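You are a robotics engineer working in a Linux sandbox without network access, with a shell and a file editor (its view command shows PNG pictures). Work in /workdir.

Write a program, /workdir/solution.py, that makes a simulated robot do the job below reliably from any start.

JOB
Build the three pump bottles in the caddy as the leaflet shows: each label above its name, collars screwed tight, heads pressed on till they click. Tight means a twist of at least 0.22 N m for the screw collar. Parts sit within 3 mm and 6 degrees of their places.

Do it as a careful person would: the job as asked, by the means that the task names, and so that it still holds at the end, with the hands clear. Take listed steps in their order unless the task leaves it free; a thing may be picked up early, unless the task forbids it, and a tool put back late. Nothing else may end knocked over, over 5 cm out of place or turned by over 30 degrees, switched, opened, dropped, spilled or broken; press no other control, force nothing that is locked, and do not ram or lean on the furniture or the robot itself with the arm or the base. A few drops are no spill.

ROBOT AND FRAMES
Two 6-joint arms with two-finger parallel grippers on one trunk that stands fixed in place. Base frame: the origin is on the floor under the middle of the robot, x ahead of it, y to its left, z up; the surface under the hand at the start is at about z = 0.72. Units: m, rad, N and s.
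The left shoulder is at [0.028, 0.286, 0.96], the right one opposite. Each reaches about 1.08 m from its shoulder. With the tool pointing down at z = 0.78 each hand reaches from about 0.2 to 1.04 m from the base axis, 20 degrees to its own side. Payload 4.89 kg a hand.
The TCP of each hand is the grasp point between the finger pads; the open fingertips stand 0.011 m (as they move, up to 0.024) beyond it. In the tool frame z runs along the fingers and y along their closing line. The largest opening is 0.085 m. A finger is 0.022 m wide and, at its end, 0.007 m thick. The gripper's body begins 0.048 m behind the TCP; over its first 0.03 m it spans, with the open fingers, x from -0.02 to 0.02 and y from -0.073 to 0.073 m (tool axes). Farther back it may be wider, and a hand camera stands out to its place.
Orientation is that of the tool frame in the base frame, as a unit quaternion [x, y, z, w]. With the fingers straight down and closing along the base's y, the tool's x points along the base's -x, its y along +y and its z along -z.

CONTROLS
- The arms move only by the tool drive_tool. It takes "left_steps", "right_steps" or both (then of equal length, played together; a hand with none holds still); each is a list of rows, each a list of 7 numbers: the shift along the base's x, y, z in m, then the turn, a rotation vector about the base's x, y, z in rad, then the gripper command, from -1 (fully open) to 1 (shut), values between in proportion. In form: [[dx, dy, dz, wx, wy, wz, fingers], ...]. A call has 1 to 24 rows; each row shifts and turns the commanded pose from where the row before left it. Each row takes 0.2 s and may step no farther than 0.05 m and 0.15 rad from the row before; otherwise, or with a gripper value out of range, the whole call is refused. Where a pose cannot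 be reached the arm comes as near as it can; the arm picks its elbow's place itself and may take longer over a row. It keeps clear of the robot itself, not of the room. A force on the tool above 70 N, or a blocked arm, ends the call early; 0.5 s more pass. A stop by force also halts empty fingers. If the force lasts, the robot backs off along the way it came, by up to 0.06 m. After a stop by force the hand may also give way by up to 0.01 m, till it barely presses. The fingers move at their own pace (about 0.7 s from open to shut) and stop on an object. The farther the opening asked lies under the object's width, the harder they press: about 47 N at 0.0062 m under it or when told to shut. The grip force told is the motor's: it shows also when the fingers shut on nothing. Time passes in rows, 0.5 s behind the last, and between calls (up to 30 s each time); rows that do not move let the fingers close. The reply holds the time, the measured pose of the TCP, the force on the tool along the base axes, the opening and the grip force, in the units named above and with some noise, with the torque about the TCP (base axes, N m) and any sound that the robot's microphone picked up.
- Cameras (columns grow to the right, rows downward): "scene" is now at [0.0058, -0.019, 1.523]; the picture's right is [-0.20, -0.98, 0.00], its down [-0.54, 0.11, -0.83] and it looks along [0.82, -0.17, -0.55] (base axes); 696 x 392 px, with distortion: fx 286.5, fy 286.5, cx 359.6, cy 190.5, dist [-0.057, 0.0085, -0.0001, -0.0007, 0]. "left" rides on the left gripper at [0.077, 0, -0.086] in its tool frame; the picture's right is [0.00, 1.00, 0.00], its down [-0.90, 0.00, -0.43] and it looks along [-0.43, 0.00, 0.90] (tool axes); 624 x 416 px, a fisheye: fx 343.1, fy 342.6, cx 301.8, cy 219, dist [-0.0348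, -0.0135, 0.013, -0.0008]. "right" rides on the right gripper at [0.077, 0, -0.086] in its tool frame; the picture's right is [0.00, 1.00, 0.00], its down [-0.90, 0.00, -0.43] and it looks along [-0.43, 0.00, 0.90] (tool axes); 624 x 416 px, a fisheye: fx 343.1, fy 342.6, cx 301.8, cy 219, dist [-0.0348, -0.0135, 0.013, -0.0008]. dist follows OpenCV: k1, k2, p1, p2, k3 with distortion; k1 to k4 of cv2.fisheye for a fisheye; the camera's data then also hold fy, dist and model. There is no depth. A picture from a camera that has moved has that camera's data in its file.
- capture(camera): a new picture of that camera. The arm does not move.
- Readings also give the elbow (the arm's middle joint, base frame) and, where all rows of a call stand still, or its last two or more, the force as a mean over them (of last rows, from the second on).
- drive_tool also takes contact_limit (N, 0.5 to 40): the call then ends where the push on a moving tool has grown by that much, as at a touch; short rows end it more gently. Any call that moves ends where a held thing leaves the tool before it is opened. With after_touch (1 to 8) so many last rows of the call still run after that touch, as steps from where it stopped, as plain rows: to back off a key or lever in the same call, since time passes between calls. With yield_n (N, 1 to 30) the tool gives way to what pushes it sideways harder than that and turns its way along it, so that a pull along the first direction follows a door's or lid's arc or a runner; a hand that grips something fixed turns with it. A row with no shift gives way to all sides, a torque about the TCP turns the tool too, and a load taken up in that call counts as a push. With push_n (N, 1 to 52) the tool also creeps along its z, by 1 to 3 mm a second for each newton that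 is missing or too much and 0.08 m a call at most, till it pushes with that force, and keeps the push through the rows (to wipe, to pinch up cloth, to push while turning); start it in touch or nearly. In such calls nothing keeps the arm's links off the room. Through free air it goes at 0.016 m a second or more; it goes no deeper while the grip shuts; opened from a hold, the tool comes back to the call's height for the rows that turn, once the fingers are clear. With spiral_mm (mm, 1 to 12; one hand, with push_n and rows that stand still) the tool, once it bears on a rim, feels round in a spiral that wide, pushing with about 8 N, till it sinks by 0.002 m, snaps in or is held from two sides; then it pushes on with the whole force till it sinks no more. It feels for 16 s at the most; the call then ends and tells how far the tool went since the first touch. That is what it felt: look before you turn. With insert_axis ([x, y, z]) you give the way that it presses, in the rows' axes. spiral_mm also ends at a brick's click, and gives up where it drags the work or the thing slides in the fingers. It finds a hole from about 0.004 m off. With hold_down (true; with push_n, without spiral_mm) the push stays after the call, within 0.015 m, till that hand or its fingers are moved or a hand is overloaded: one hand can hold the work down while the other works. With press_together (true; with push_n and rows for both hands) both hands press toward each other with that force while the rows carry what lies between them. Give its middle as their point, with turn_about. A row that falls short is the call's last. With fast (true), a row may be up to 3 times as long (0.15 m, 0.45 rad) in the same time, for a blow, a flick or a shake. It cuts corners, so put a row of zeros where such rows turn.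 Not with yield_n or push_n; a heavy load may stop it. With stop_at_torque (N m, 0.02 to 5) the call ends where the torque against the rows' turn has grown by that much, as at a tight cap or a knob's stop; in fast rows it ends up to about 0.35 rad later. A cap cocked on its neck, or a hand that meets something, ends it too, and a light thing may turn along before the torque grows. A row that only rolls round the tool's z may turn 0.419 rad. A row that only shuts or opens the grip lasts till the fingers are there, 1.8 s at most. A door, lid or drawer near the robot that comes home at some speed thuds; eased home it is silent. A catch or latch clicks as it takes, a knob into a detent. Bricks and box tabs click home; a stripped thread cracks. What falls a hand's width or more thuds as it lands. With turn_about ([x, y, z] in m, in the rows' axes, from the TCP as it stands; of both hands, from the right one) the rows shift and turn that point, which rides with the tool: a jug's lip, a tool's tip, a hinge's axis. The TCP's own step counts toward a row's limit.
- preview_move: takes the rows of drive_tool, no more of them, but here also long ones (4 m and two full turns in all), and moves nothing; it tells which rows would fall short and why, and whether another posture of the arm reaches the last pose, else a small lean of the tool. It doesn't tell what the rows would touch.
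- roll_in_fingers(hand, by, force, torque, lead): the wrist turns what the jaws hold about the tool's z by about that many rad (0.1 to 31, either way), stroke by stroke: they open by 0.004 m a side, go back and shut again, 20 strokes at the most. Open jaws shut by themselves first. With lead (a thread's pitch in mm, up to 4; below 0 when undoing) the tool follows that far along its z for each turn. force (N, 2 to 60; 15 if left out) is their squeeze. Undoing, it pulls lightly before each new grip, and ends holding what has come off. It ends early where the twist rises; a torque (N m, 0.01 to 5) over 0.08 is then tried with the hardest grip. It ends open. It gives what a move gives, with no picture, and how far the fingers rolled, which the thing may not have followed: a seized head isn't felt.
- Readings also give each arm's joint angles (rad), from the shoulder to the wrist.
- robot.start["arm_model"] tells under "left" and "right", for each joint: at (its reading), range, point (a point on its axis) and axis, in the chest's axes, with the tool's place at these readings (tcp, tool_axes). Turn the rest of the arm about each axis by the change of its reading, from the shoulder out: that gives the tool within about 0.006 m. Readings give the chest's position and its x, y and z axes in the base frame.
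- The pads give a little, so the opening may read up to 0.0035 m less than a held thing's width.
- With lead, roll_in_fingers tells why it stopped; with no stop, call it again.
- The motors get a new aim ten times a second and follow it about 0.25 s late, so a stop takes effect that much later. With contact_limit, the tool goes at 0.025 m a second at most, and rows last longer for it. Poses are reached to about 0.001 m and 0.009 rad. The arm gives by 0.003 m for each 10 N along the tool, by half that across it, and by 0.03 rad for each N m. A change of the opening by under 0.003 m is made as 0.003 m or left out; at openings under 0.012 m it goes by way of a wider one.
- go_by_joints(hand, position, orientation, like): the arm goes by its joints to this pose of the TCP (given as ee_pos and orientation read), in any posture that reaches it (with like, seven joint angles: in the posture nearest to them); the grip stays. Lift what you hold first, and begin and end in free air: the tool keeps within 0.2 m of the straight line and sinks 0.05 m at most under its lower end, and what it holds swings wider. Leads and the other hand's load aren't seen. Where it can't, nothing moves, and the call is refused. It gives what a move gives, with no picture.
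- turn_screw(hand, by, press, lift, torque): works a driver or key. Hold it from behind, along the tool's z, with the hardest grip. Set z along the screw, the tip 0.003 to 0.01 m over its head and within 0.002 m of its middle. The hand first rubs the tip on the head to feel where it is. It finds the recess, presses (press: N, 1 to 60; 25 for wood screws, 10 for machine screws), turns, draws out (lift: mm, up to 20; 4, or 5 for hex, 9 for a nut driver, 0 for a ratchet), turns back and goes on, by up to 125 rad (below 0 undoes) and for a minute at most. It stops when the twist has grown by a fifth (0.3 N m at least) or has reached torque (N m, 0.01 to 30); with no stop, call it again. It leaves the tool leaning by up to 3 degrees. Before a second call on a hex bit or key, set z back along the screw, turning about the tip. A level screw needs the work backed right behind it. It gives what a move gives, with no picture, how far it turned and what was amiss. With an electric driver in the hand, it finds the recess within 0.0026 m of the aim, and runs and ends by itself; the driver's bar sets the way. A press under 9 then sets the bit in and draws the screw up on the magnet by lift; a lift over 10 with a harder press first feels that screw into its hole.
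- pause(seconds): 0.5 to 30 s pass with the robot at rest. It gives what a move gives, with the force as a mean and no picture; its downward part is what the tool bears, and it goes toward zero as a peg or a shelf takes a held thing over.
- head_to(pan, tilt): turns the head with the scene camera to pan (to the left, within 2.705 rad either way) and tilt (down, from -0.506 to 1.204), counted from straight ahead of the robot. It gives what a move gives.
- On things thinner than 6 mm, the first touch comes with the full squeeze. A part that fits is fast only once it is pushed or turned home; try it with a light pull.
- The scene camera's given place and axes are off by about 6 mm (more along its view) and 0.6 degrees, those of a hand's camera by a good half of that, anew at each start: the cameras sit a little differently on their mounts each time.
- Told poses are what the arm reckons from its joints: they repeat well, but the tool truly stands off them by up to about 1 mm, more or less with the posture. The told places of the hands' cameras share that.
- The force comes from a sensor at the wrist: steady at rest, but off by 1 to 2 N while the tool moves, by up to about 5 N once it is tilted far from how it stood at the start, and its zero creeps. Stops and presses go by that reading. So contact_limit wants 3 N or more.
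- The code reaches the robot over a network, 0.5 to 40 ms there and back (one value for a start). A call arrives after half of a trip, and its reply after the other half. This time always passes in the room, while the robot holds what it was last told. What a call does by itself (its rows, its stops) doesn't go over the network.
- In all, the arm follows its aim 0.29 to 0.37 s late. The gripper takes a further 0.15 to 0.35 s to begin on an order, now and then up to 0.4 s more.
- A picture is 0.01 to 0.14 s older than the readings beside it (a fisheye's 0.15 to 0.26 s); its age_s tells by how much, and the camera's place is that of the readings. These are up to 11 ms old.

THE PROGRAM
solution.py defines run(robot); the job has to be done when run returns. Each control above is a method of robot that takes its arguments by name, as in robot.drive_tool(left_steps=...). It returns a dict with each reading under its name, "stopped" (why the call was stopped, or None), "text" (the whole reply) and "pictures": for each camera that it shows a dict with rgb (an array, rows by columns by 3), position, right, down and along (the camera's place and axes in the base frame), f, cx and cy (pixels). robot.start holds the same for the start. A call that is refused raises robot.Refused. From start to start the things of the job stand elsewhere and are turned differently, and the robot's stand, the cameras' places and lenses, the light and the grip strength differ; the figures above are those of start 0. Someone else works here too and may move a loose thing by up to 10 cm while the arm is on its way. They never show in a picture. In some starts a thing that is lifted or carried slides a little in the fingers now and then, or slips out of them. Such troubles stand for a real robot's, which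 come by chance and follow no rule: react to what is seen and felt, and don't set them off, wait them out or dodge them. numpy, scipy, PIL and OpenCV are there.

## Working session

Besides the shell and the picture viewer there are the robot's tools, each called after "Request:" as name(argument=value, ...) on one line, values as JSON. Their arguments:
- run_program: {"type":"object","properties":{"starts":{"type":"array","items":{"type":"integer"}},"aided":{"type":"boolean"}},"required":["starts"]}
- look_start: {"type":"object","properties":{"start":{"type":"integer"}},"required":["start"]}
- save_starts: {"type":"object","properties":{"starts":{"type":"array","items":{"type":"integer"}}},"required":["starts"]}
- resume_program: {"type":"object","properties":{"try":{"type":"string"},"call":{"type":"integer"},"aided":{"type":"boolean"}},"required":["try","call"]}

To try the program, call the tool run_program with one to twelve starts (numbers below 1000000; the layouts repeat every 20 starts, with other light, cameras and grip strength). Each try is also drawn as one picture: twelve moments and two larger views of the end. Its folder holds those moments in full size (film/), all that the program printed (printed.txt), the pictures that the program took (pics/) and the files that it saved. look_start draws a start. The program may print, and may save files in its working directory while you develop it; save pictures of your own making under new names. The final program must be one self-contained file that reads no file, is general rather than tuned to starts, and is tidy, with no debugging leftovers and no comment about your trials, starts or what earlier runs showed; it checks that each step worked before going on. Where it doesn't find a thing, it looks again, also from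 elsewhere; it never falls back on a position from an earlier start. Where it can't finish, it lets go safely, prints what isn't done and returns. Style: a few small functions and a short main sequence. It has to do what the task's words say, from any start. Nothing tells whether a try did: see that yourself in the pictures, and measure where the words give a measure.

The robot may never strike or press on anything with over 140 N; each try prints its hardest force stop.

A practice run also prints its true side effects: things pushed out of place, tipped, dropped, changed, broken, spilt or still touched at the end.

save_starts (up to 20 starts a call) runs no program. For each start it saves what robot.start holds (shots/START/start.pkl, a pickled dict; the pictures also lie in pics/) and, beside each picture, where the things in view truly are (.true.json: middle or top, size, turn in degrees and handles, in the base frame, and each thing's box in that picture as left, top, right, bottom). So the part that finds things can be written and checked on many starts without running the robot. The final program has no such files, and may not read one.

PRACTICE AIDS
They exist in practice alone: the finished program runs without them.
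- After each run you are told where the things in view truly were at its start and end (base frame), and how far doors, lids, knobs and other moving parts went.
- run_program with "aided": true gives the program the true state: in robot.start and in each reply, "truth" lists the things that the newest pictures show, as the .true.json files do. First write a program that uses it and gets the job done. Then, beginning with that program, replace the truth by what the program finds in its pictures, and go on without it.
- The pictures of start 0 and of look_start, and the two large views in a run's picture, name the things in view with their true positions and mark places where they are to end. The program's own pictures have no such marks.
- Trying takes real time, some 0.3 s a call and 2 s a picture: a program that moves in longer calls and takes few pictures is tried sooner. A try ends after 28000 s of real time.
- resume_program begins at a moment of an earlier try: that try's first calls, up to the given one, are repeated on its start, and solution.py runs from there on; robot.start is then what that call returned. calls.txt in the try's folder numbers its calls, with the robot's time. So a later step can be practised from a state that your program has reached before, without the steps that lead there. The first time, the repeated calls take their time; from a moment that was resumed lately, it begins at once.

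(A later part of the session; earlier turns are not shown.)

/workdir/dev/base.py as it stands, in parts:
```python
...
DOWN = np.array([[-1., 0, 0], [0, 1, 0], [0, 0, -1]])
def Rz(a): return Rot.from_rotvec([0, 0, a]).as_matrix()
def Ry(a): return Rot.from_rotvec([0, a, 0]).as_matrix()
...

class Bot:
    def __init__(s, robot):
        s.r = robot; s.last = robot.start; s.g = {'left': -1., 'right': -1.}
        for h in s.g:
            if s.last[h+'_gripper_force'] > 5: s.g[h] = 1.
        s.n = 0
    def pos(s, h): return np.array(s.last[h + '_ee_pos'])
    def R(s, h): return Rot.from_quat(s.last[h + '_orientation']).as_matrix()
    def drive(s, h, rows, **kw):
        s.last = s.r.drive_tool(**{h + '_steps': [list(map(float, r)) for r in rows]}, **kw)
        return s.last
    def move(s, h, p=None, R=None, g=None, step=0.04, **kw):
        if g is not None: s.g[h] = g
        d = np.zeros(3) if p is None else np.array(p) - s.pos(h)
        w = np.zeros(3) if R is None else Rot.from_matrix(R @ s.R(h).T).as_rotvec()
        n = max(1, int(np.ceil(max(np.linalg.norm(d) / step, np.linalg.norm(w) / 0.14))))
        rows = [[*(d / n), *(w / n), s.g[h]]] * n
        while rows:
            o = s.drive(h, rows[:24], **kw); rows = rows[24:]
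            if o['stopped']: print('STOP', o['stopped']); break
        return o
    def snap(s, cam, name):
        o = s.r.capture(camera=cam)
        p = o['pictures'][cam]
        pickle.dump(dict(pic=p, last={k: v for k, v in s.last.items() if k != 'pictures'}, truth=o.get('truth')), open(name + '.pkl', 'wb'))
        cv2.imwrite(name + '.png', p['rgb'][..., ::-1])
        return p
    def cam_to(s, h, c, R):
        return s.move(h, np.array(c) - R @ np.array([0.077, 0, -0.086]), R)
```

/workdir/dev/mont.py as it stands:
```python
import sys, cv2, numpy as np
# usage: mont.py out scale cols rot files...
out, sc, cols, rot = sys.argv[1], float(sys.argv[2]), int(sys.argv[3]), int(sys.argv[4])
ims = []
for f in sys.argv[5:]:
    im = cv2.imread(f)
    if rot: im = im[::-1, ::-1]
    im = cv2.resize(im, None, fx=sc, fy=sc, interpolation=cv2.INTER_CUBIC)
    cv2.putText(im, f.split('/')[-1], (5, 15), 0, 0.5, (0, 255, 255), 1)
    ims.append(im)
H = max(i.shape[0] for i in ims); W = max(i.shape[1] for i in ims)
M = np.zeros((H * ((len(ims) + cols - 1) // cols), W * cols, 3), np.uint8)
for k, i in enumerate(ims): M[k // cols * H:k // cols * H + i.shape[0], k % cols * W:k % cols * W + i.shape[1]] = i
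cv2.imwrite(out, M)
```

View /tmp/a.png

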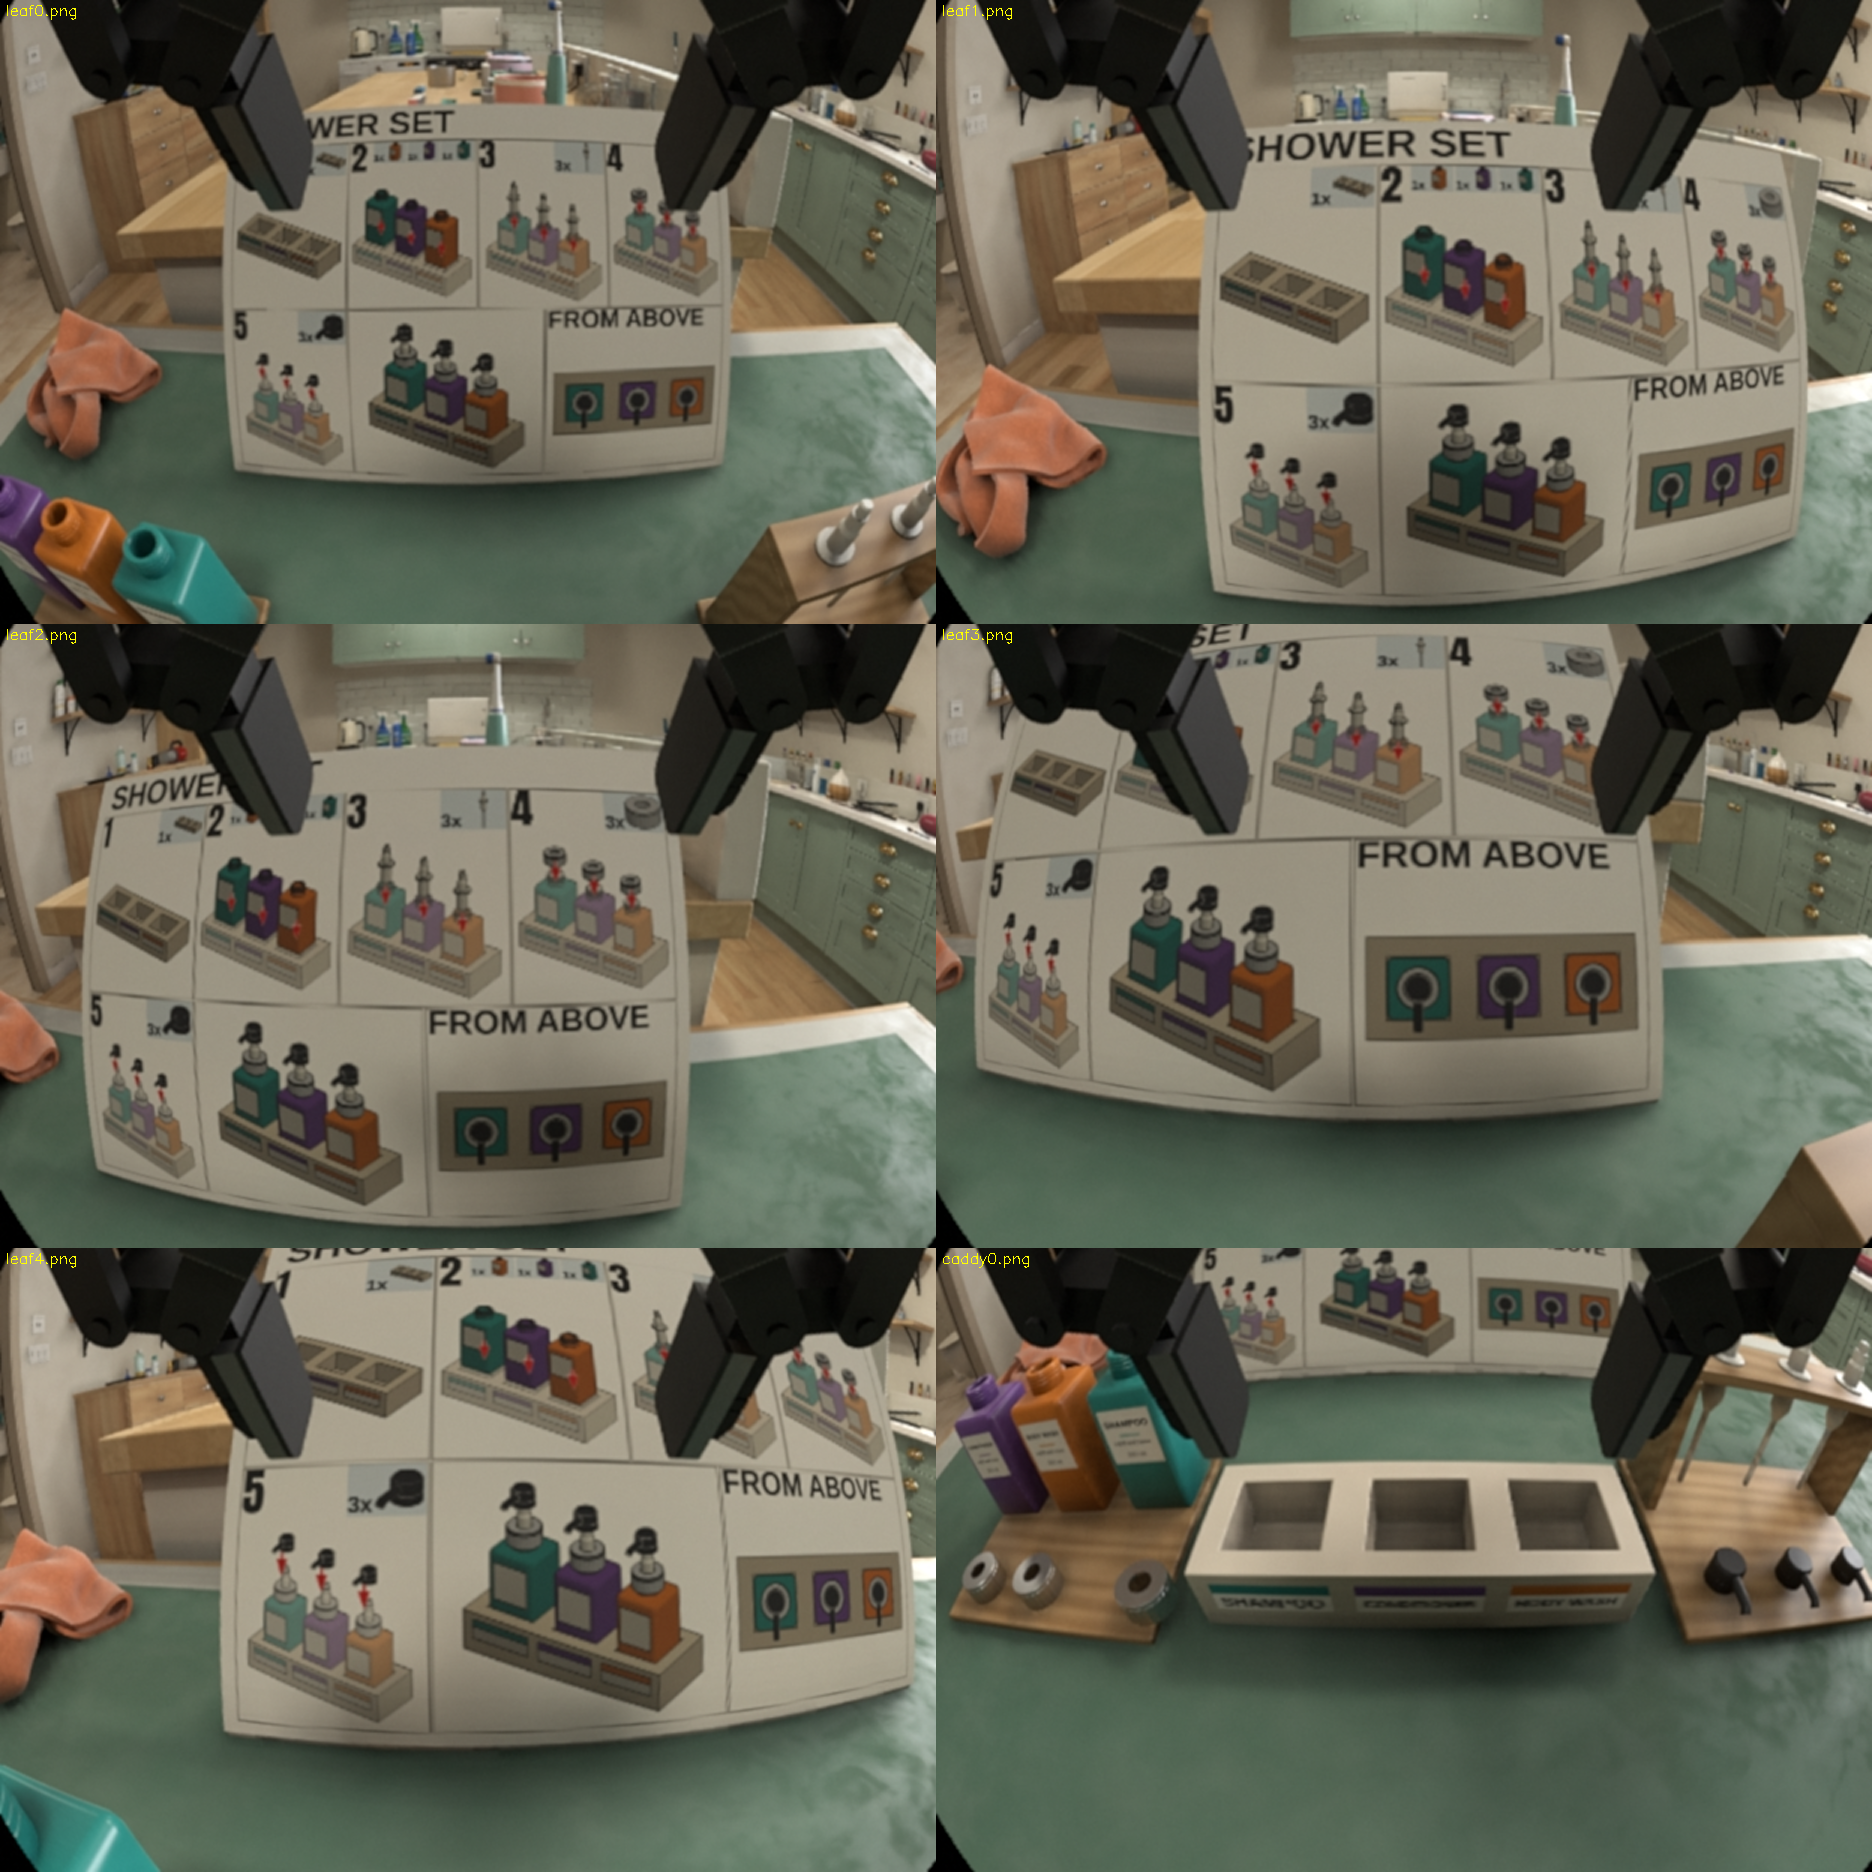

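View /tmp/b.png

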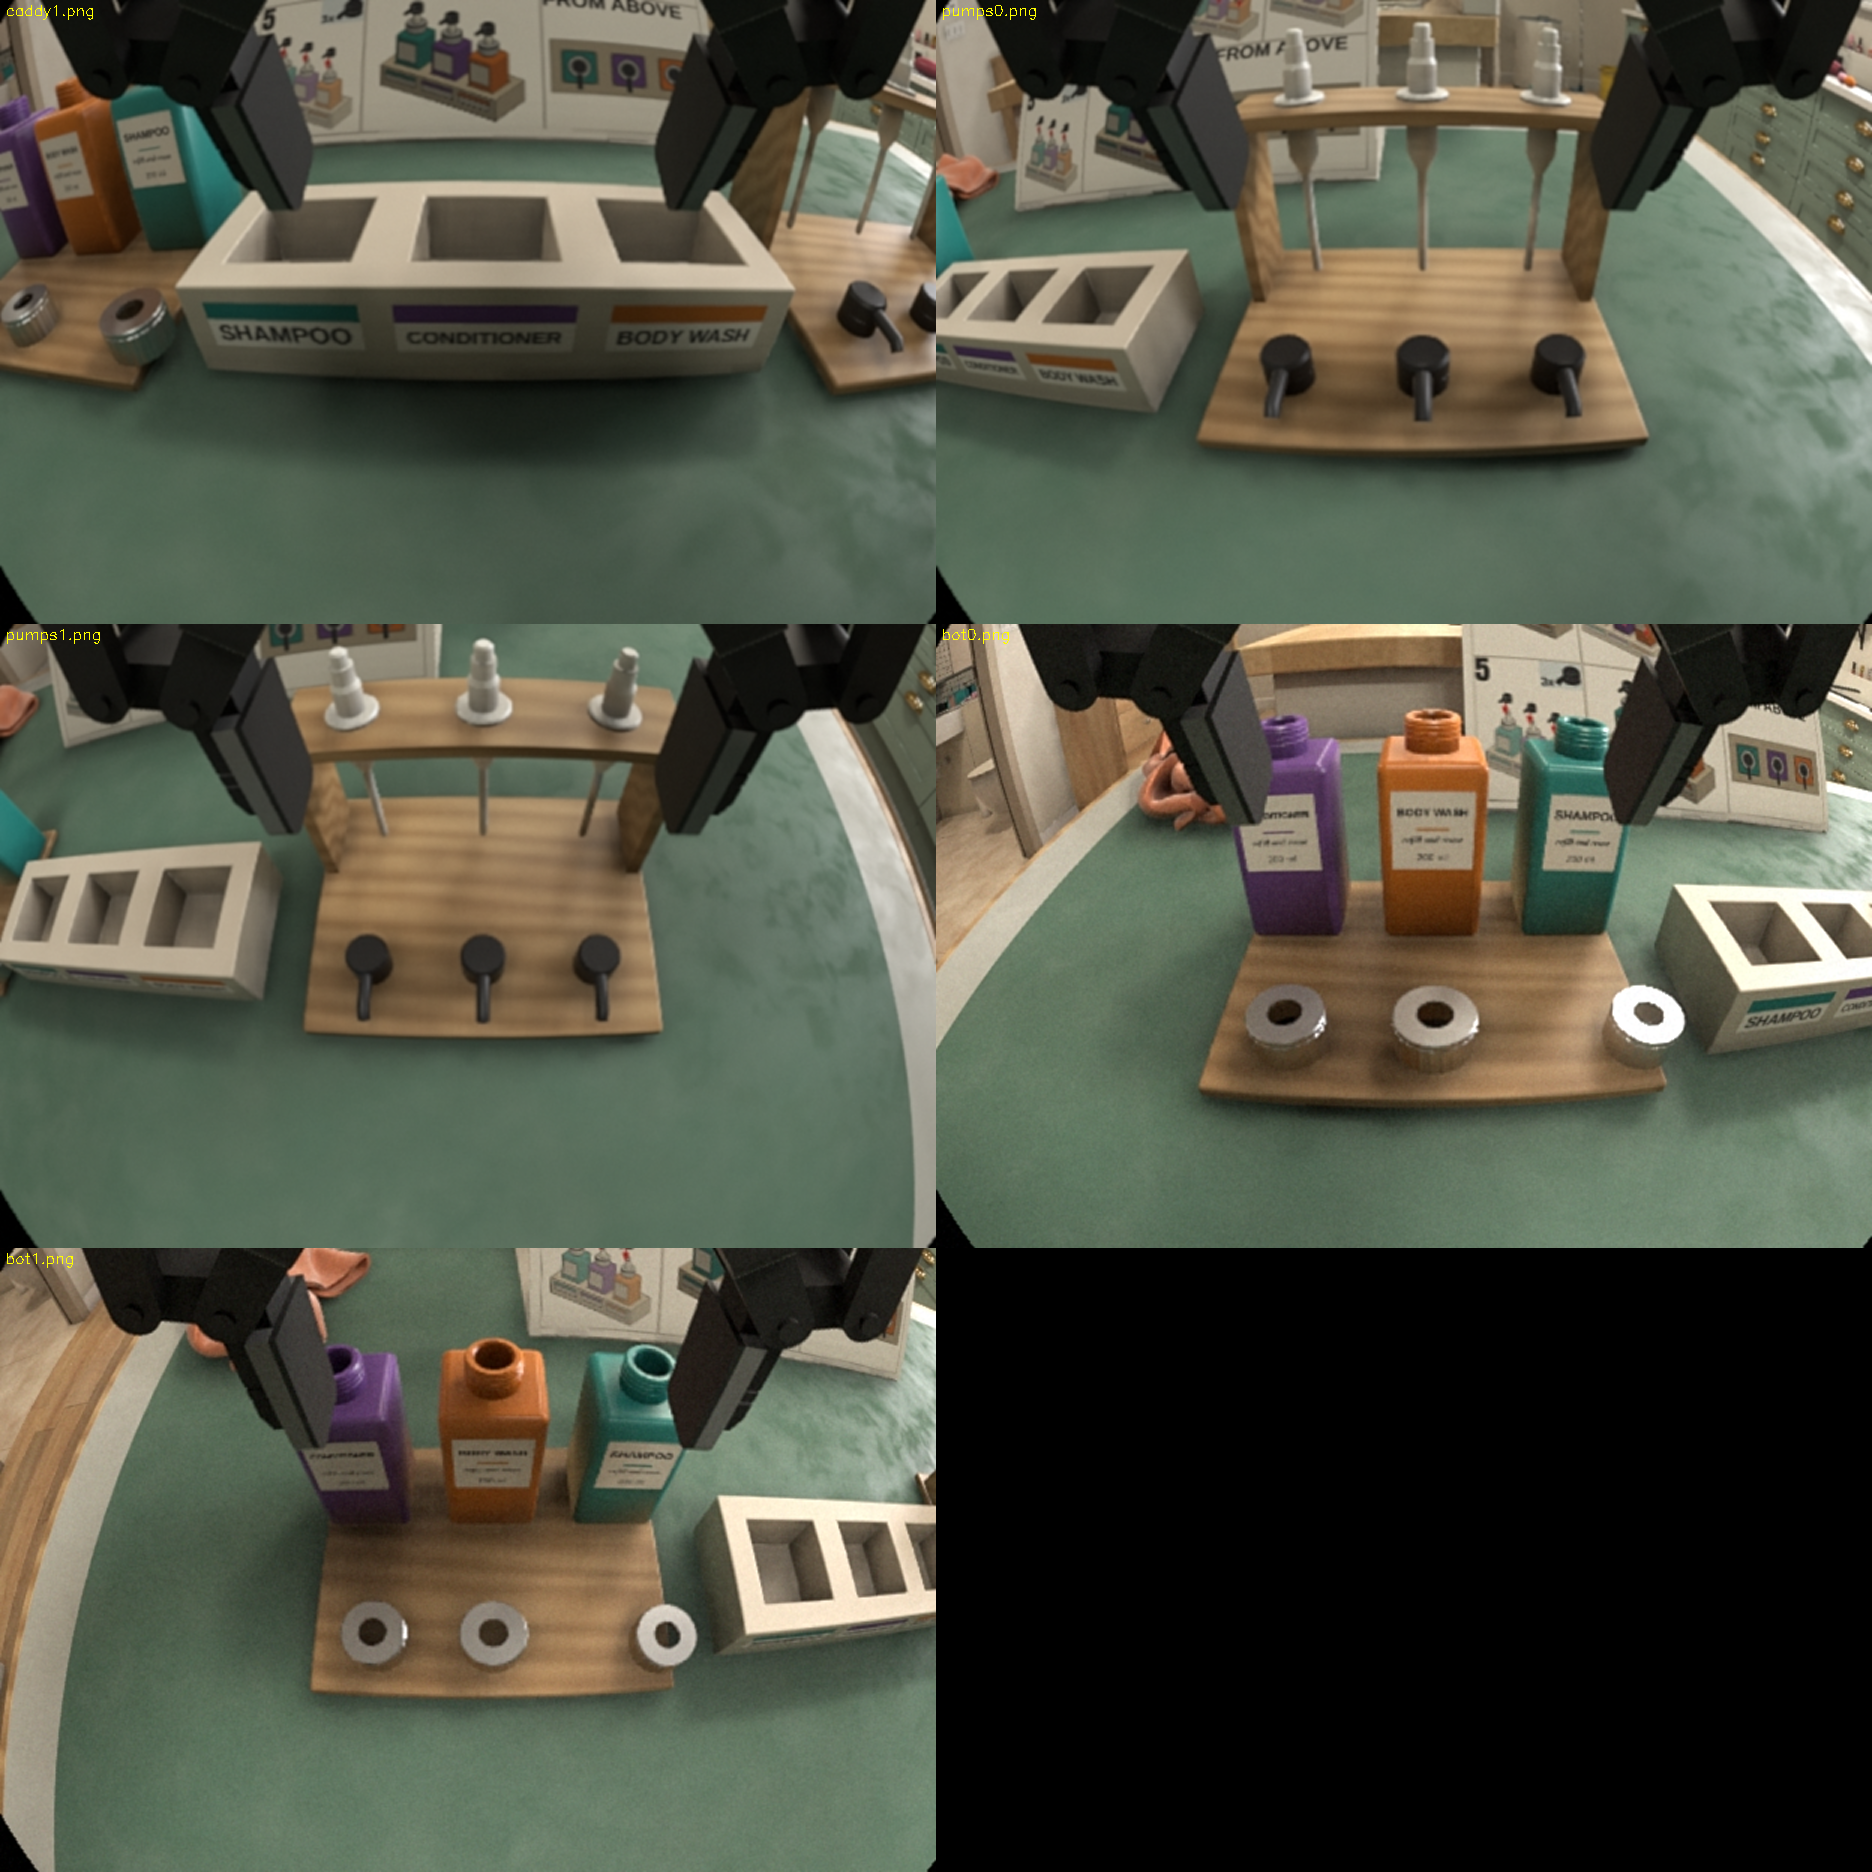

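```bash
cd /workdir
cat dev/base.py > solution.py; cat >> solution.py <<'EOF'

def run(robot):
    b = Bot(robot)
    b.move('left', [0.55, 0.40, 1.05], DOWN)
    cx, cy = 0.64, 0.02
    h = 'right'
    k = 0
    def view(h, tgt, dist, yaw, tilt, name):
        R = Rz(yaw) @ Ry(-tilt) @ DOWN
        along = R @ np.array([-0.43, 0, 0.903])
        b.cam_to(h, np.array(tgt) - along * dist, R); b.r.pause(seconds=0.5); b.snap(h, name)
    for yaw in (0, 1.5, 2.6, -1.5):
        view(h, [cx, cy, 0.765], 0.27, yaw, 0, f'cad{k}'); k += 1
    view(h, [cx, cy, 0.765], 0.2, 0, -0.2, f'cad{k}'); k += 1
    view(h, [cx, cy, 0.765], 0.2, 0, 0.6, f'cad{k}'); k += 1
    b.move(h, [0.6, -0.1, 1.0], DOWN)
    view(h, [0.705, -0.226, 0.85], 0.16, 0, 0, 'pump0')
    view(h, [0.705, -0.226, 0.84], 0.19, 0, 0.8, 'pump1')
    view(h, [0.705, -0.226, 0.81], 0.19, 0, 0.9, 'pump2')
    b.move(h, [0.55, -0.226, 0.95], DOWN)
    view(h, [0.608, -0.226, 0.74], 0.16, 0, 0.3, 'head0')
    b.move(h, [0.55, -0.226, 0.95], DOWN)
    b.move(h, [0.55, -0.35, 1.05], DOWN)
    h = 'left'
    for yaw in (0, 1.5, -1.5):
        view(h, [cx, cy, 0.765], 0.29, yaw, 0, f'lcad{k}'); k += 1
    b.move(h, [0.6, 0.1, 1.0], DOWN)
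    view(h, [0.705, 0.266, 0.83], 0.17, 0, 0, 'bot0')
    view(h, [0.705, 0.266, 0.81], 0.19, 0, 0.8, 'bot1')
    b.move(h, [0.55, 0.266, 0.95], DOWN)
    view(h, [0.61, 0.266, 0.74], 0.16, 0, 0.3, 'col0')
    b.move(h, [0.55, 0.266, 0.95], DOWN)
EOF
```

```text
(no output)
```

Request:
run_program(starts=[6], aided=true)

```text
start 6: the program ran to its end; ended at 50 s after 56 calls; force stops 1, the hardest at 84 N; side effects: none; picture: runs/004_start6/film.png
truly, at the start (base frame, m): shower caddy middle [0.64, 0.02, 0.742], turned -90.0 degrees; refill bottle middle [0.705, 0.193, 0.785], turned -90.0 degrees; dip tube pump middle [0.705, -0.164, 0.805], turned -90.0 degrees; refill bottle middle [0.705, 0.339, 0.785], turned -90.0 degrees; dip tube pump middle [0.705, -0.226, 0.805], turned -90.0 degrees; refill bottle middle [0.705, 0.266, 0.785], turned -90.0 degrees; dip tube pump middle [0.705, -0.288, 0.805], turned -90.0 degrees; screw collar middle [0.61, 0.328, 0.738], turned -90.0 degrees; pump head middle [0.608, -0.164, 0.739], turned -90.0 degrees; screw collar middle [0.61, 0.266, 0.738], turned -90.0 degrees; pump head middle [0.608, -0.226, 0.739], turned -90.0 degrees; screw collar middle [0.61, 0.204, 0.738], turned -90.0 degrees; pump head middle [0.608, -0.288, 0.739], turned -90.0 degrees; bottle board middle [0.66, 0.266, 0.724], turned -90.0 degrees; pump board middle [0.66, -0.226, 0.778], turned -90.0 degrees
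truly, at the end (base frame, m): shower caddy middle [0.64, 0.02, 0.742], turned -90.0 degrees; refill bottle middle [0.705, 0.193, 0.785], turned -90.0 degrees; dip tube pump middle [0.705, -0.164, 0.805], turned -90.0 degrees; refill bottle middle [0.705, 0.339, 0.785], turned -90.0 degrees; dip tube pump middle [0.705, -0.226, 0.805], turned -90.0 degrees; refill bottle middle [0.705, 0.266, 0.785], turned -90.0 degrees; dip tube pump middle [0.705, -0.288, 0.805], turned -90.0 degrees; screw collar middle [0.61, 0.328, 0.738], turned -90.0 degrees; pump head middle [0.608, -0.164, 0.739], turned -90.0 degrees; screw collar middle [0.61, 0.266, 0.738], turned -90.0 degrees; pump head middle [0.608, -0.226, 0.739], turned -90.0 degrees; screw collar middle [0.61, 0.204, 0.738], turned -90.0 degrees; pump head middle [0.608, -0.288, 0.739], turned -90.0 degrees; bottle board middle [0.66, 0.266, 0.724], turned -90.0 degrees; pump board middle [0.66, -0.226, 0.778], turned -90.0 degrees; shower set leaflet middle [0.966, 0.059, 0.853], turned -87.0 degrees
STOP stopped in row 4 (left hand): the force on the tool passed its limit at 84 N (the readings are from after the stop) (hand on the other arm); the commanded pose is now the measured one
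```

```bash
cd /workdir; cd runs/004_start6; ls; python3 -c "
import pickle,glob
for f in sorted(glob.glob('*.pkl')):
    d=pickle.load(open(f,'rb')); l=d['last']
    print(f,l['time'],l['left_ee_pos'],l['left_orientation'],l['right_ee_pos'],l['right_orientation'],l['stopped'])
"
```

```text
bot0.pkl
bot0.png
bot1.pkl
bot1.png
cad0.pkl
cad0.png
cad1.pkl
cad1.png
cad2.pkl
cad2.png
cad3.pkl
cad3.png
cad4.pkl
cad4.png
cad5.pkl
cad5.png
calls.txt
col0.pkl
col0.png
film
film.png
head0.pkl
head0.png
lcad6.pkl
lcad6.png
lcad7.pkl
lcad7.png
lcad8.pkl
lcad8.png
pics
printed.txt
pump0.pkl
pump0.png
pump1.pkl
pump1.png
pump2.pkl
pump2.png
solution.py
bot0.pkl 40.0 [0.6235, 0.135, 0.9707] [0.04, 0.999, -0.025, 0.002] [0.658, 0.0327, 0.913] [0.986, 0.153, -0.035, 0.051] stopped in row 4 (left hand): the force on the tool passed its limit at 84 N (the readings are from after the stop) (hand on the other arm); the commanded pose is now the measured one
bot1.pkl 43.0 [0.6397, 0.2657, 0.8677] [-0.007, 0.922, -0.002, 0.387] [0.658, 0.0347, 0.9134] [0.986, 0.161, -0.025, 0.045] None
cad0.pkl 3.7 [0.5495, 0.4007, 1.0501] [0.001, 1.0, 0.0, 0.0] [0.6002, 0.0202, 0.9228] [0.0, 1.0, -0.001, 0.0] None
cad1.pkl 7.6 [0.5499, 0.4001, 1.0502] [0.001, 1.0, 0.0, 0.0] [0.6382, -0.0189, 0.9227] [-0.681, 0.732, 0.003, -0.001] None
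cad2.pkl 10.9 [0.5499, 0.4002, 1.0501] [0.001, 1.0, 0.0, 0.0] [0.6731, -0.0008, 0.9226] [0.963, -0.268, 0.002, 0.0] None
cad3.pkl 14.3 [0.5498, 0.4002, 1.0501] [0.001, 1.0, 0.0, 0.0] [0.6569, 0.0262, 0.9228] [0.982, 0.188, 0.003, -0.001] None
cad4.pkl 16.2 [0.5498, 0.4002, 1.0501] [0.001, 1.0, 0.0, 0.0] [0.6572, 0.0272, 0.9226] [0.982, 0.188, 0.003, -0.001] None
cad5.pkl 18.1 [0.5498, 0.4002, 1.0502] [0.001, 1.0, 0.0, 0.0] [0.6563, 0.0274, 0.9227] [0.981, 0.192, 0.002, 0.004] None
col0.pkl 47.3 [0.6003, 0.2654, 0.7982] [0.0, 0.99, -0.002, 0.144] [0.6582, 0.0344, 0.9132] [0.986, 0.161, -0.025, 0.045] None
head0.pkl 27.5 [0.5499, 0.4001, 1.0502] [0.001, 1.0, 0.0, 0.0] [0.653, 0.0283, 0.9214] [0.98, 0.197, 0.004, 0.014] None
lcad6.pkl 32.9 [0.5842, 0.0902, 0.9616] [0.003, 1.0, 0.0, 0.002] [0.6525, 0.0272, 0.9228] [0.98, 0.197, 0.002, 0.017] None
lcad7.pkl 34.8 [0.5843, 0.0906, 0.9617] [0.003, 1.0, 0.001, 0.003] [0.6525, 0.0272, 0.9228] [0.98, 0.197, 0.001, 0.017] None
lcad8.pkl 36.7 [0.5843, 0.0906, 0.9617] [0.003, 1.0, 0.001, 0.003] [0.6525, 0.0272, 0.9228] [0.98, 0.197, 0.001, 0.017] None
pump0.pkl 20.9 [0.5498, 0.4001, 1.0502] [0.001, 1.0, 0.0, 0.0] [0.656, 0.0282, 0.9227] [0.981, 0.192, 0.002, 0.004] None
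pump1.pkl 22.8 [0.5498, 0.4002, 1.0502] [0.001, 1.0, 0.0, 0.0] [0.6548, 0.0281, 0.9227] [0.981, 0.192, 0.004, 0.009] None
pump2.pkl 24.7 [0.5499, 0.4001, 1.0501] [0.001, 1.0, 0.0, 0.0] [0.655, 0.028, 0.9227] [0.981, 0.192, 0.004, 0.009] None
```

View /workdir/runs/004_start6/film.png

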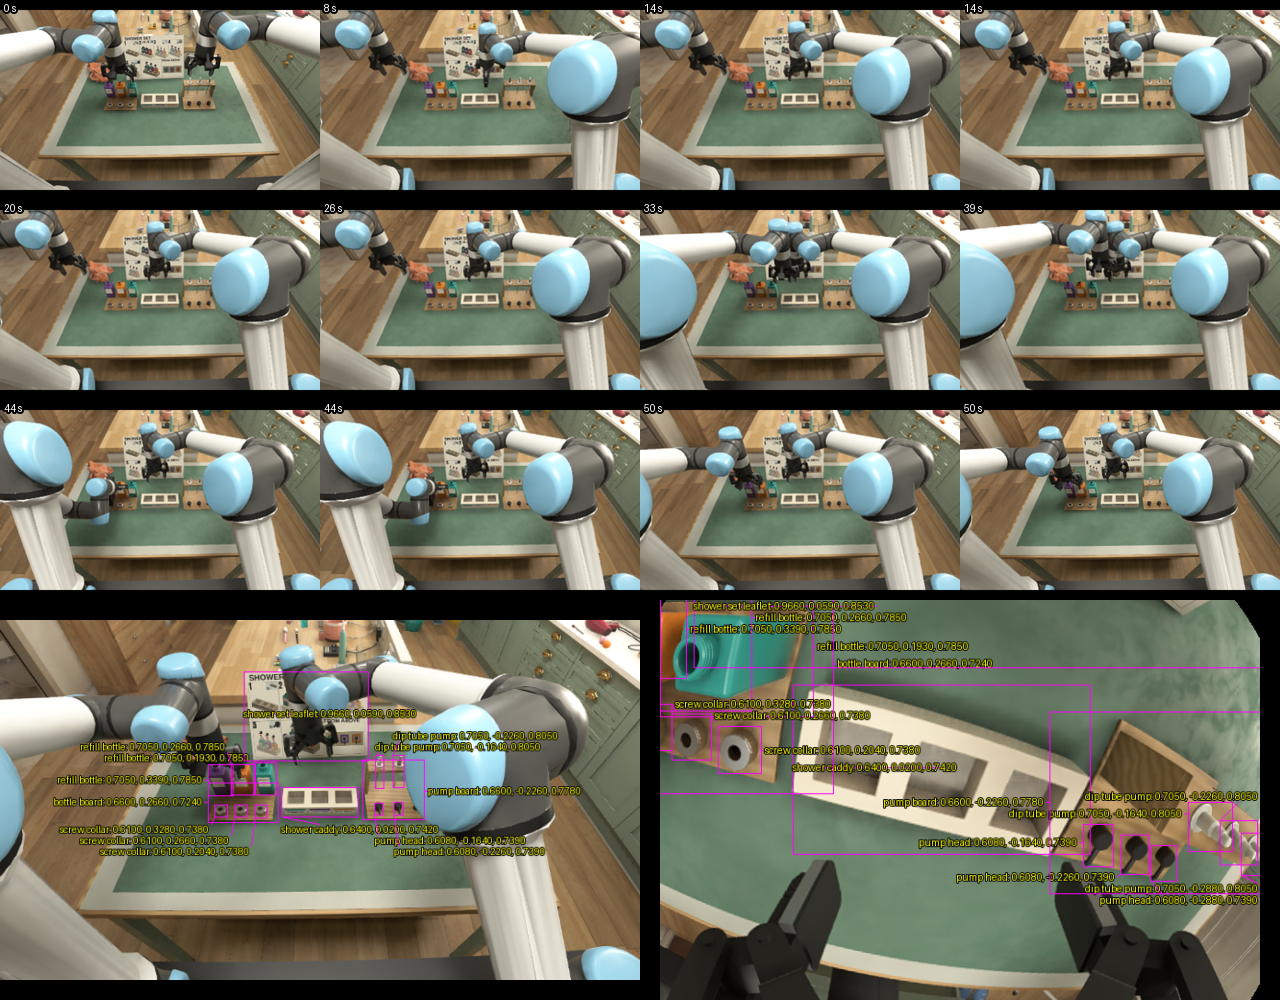

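```bash
cd /workdir
python3 - <<'EOF'
s=open('dev/base.py').read()
s=s.replace('''        w = np.zeros(3) if R is None else Rot.from_matrix(R @ s.R(h).T).as_rotvec()
''','''        if R is not None:
            y0, y1 = yaw_of(s.R(h)), yaw_of(R)
            if abs(y1 - y0) > 2.5: s.move(h, s.pos(h) + d / 2, Rz((y0 + y1) / 2) @ DOWN); return s.move(h, p, R, step=step, **kw)
        w = np.zeros(3) if R is None else Rot.from_matrix(R @ s.R(h).T).as_rotvec()
''').replace('''break
        return o
''','''break
        if p is not None and not kw and np.linalg.norm(s.pos(h) - p) > 0.008: raise RuntimeError('short: ' + o['text'])
        return o
''').replace('class Bot','def yaw_of(R): return np.arctan2(-R[0, 1], R[1, 1])\n\nclass Bot')
open('dev/base.py','w').write(s)
t=open('solution.py').read()
open('solution.py','w').write(s+t[t.index('\ndef run('):])
EOF
```

```text
(no output)
```

Request:
run_program(starts=[6], aided=true)

```text
start 6: the program ran to its end; ended at 75 s after 58 calls; force stops 0; side effects: none; picture: runs/005_start6/film.png
truly, at the start (base frame, m): shower caddy middle [0.64, 0.02, 0.742], turned -90.0 degrees; refill bottle middle [0.705, 0.193, 0.785], turned -90.0 degrees; dip tube pump middle [0.705, -0.164, 0.805], turned -90.0 degrees; refill bottle middle [0.705, 0.339, 0.785], turned -90.0 degrees; dip tube pump middle [0.705, -0.226, 0.805], turned -90.0 degrees; refill bottle middle [0.705, 0.266, 0.785], turned -90.0 degrees; dip tube pump middle [0.705, -0.288, 0.805], turned -90.0 degrees; screw collar middle [0.61, 0.328, 0.738], turned -90.0 degrees; pump head middle [0.608, -0.164, 0.739], turned -90.0 degrees; screw collar middle [0.61, 0.266, 0.738], turned -90.0 degrees; pump head middle [0.608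, -0.226, 0.739], turned -90.0 degrees; screw collar middle [0.61, 0.204, 0.738], turned -90.0 degrees; pump head middle [0.608, -0.288, 0.739], turned -90.0 degrees; bottle board middle [0.66, 0.266, 0.724], turned -90.0 degrees; pump board middle [0.66, -0.226, 0.778], turned -90.0 degrees
truly, at the end (base frame, m): shower caddy middle [0.64, 0.02, 0.742], turned -90.0 degrees; refill bottle middle [0.705, 0.193, 0.785], turned -90.0 degrees; dip tube pump middle [0.705, -0.164, 0.805], turned -90.0 degrees; refill bottle middle [0.705, 0.339, 0.785], turned -90.0 degrees; dip tube pump middle [0.705, -0.226, 0.805], turned -90.0 degrees; refill bottle middle [0.705, 0.266, 0.785], turned -90.0 degrees; dip tube pump middle [0.705, -0.288, 0.805], turned -90.0 degrees; screw collar middle [0.61, 0.328, 0.738], turned -90.0 degrees; pump head middle [0.608, -0.164, 0.739], turned -90.0 degrees; screw collar middle [0.61, 0.266, 0.738], turned -90.0 degrees; pump head middle [0.608, -0.226, 0.739], turned -90.0 degrees; screw collar middle [0.61, 0.204, 0.738], turned -90.0 degrees; pump head middle [0.608, -0.288, 0.739], turned -90.0 degrees; bottle board middle [0.66, 0.266, 0.724], turned -90.0 degrees; pump board middle [0.66, -0.226, 0.778], turned -90.0 degrees
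```

```bash
cd /workdir/runs/005_start6; python3 ../../dev/mont.py /tmp/a.png 1 3 1 cad?.png lcad?.png;  python3 ../../dev/mont.py /tmp/b.png 1.5 2 1 pump0.png pump1.png head0.png bot0.png bot1.png col0.png
```

```text
(no output)
```

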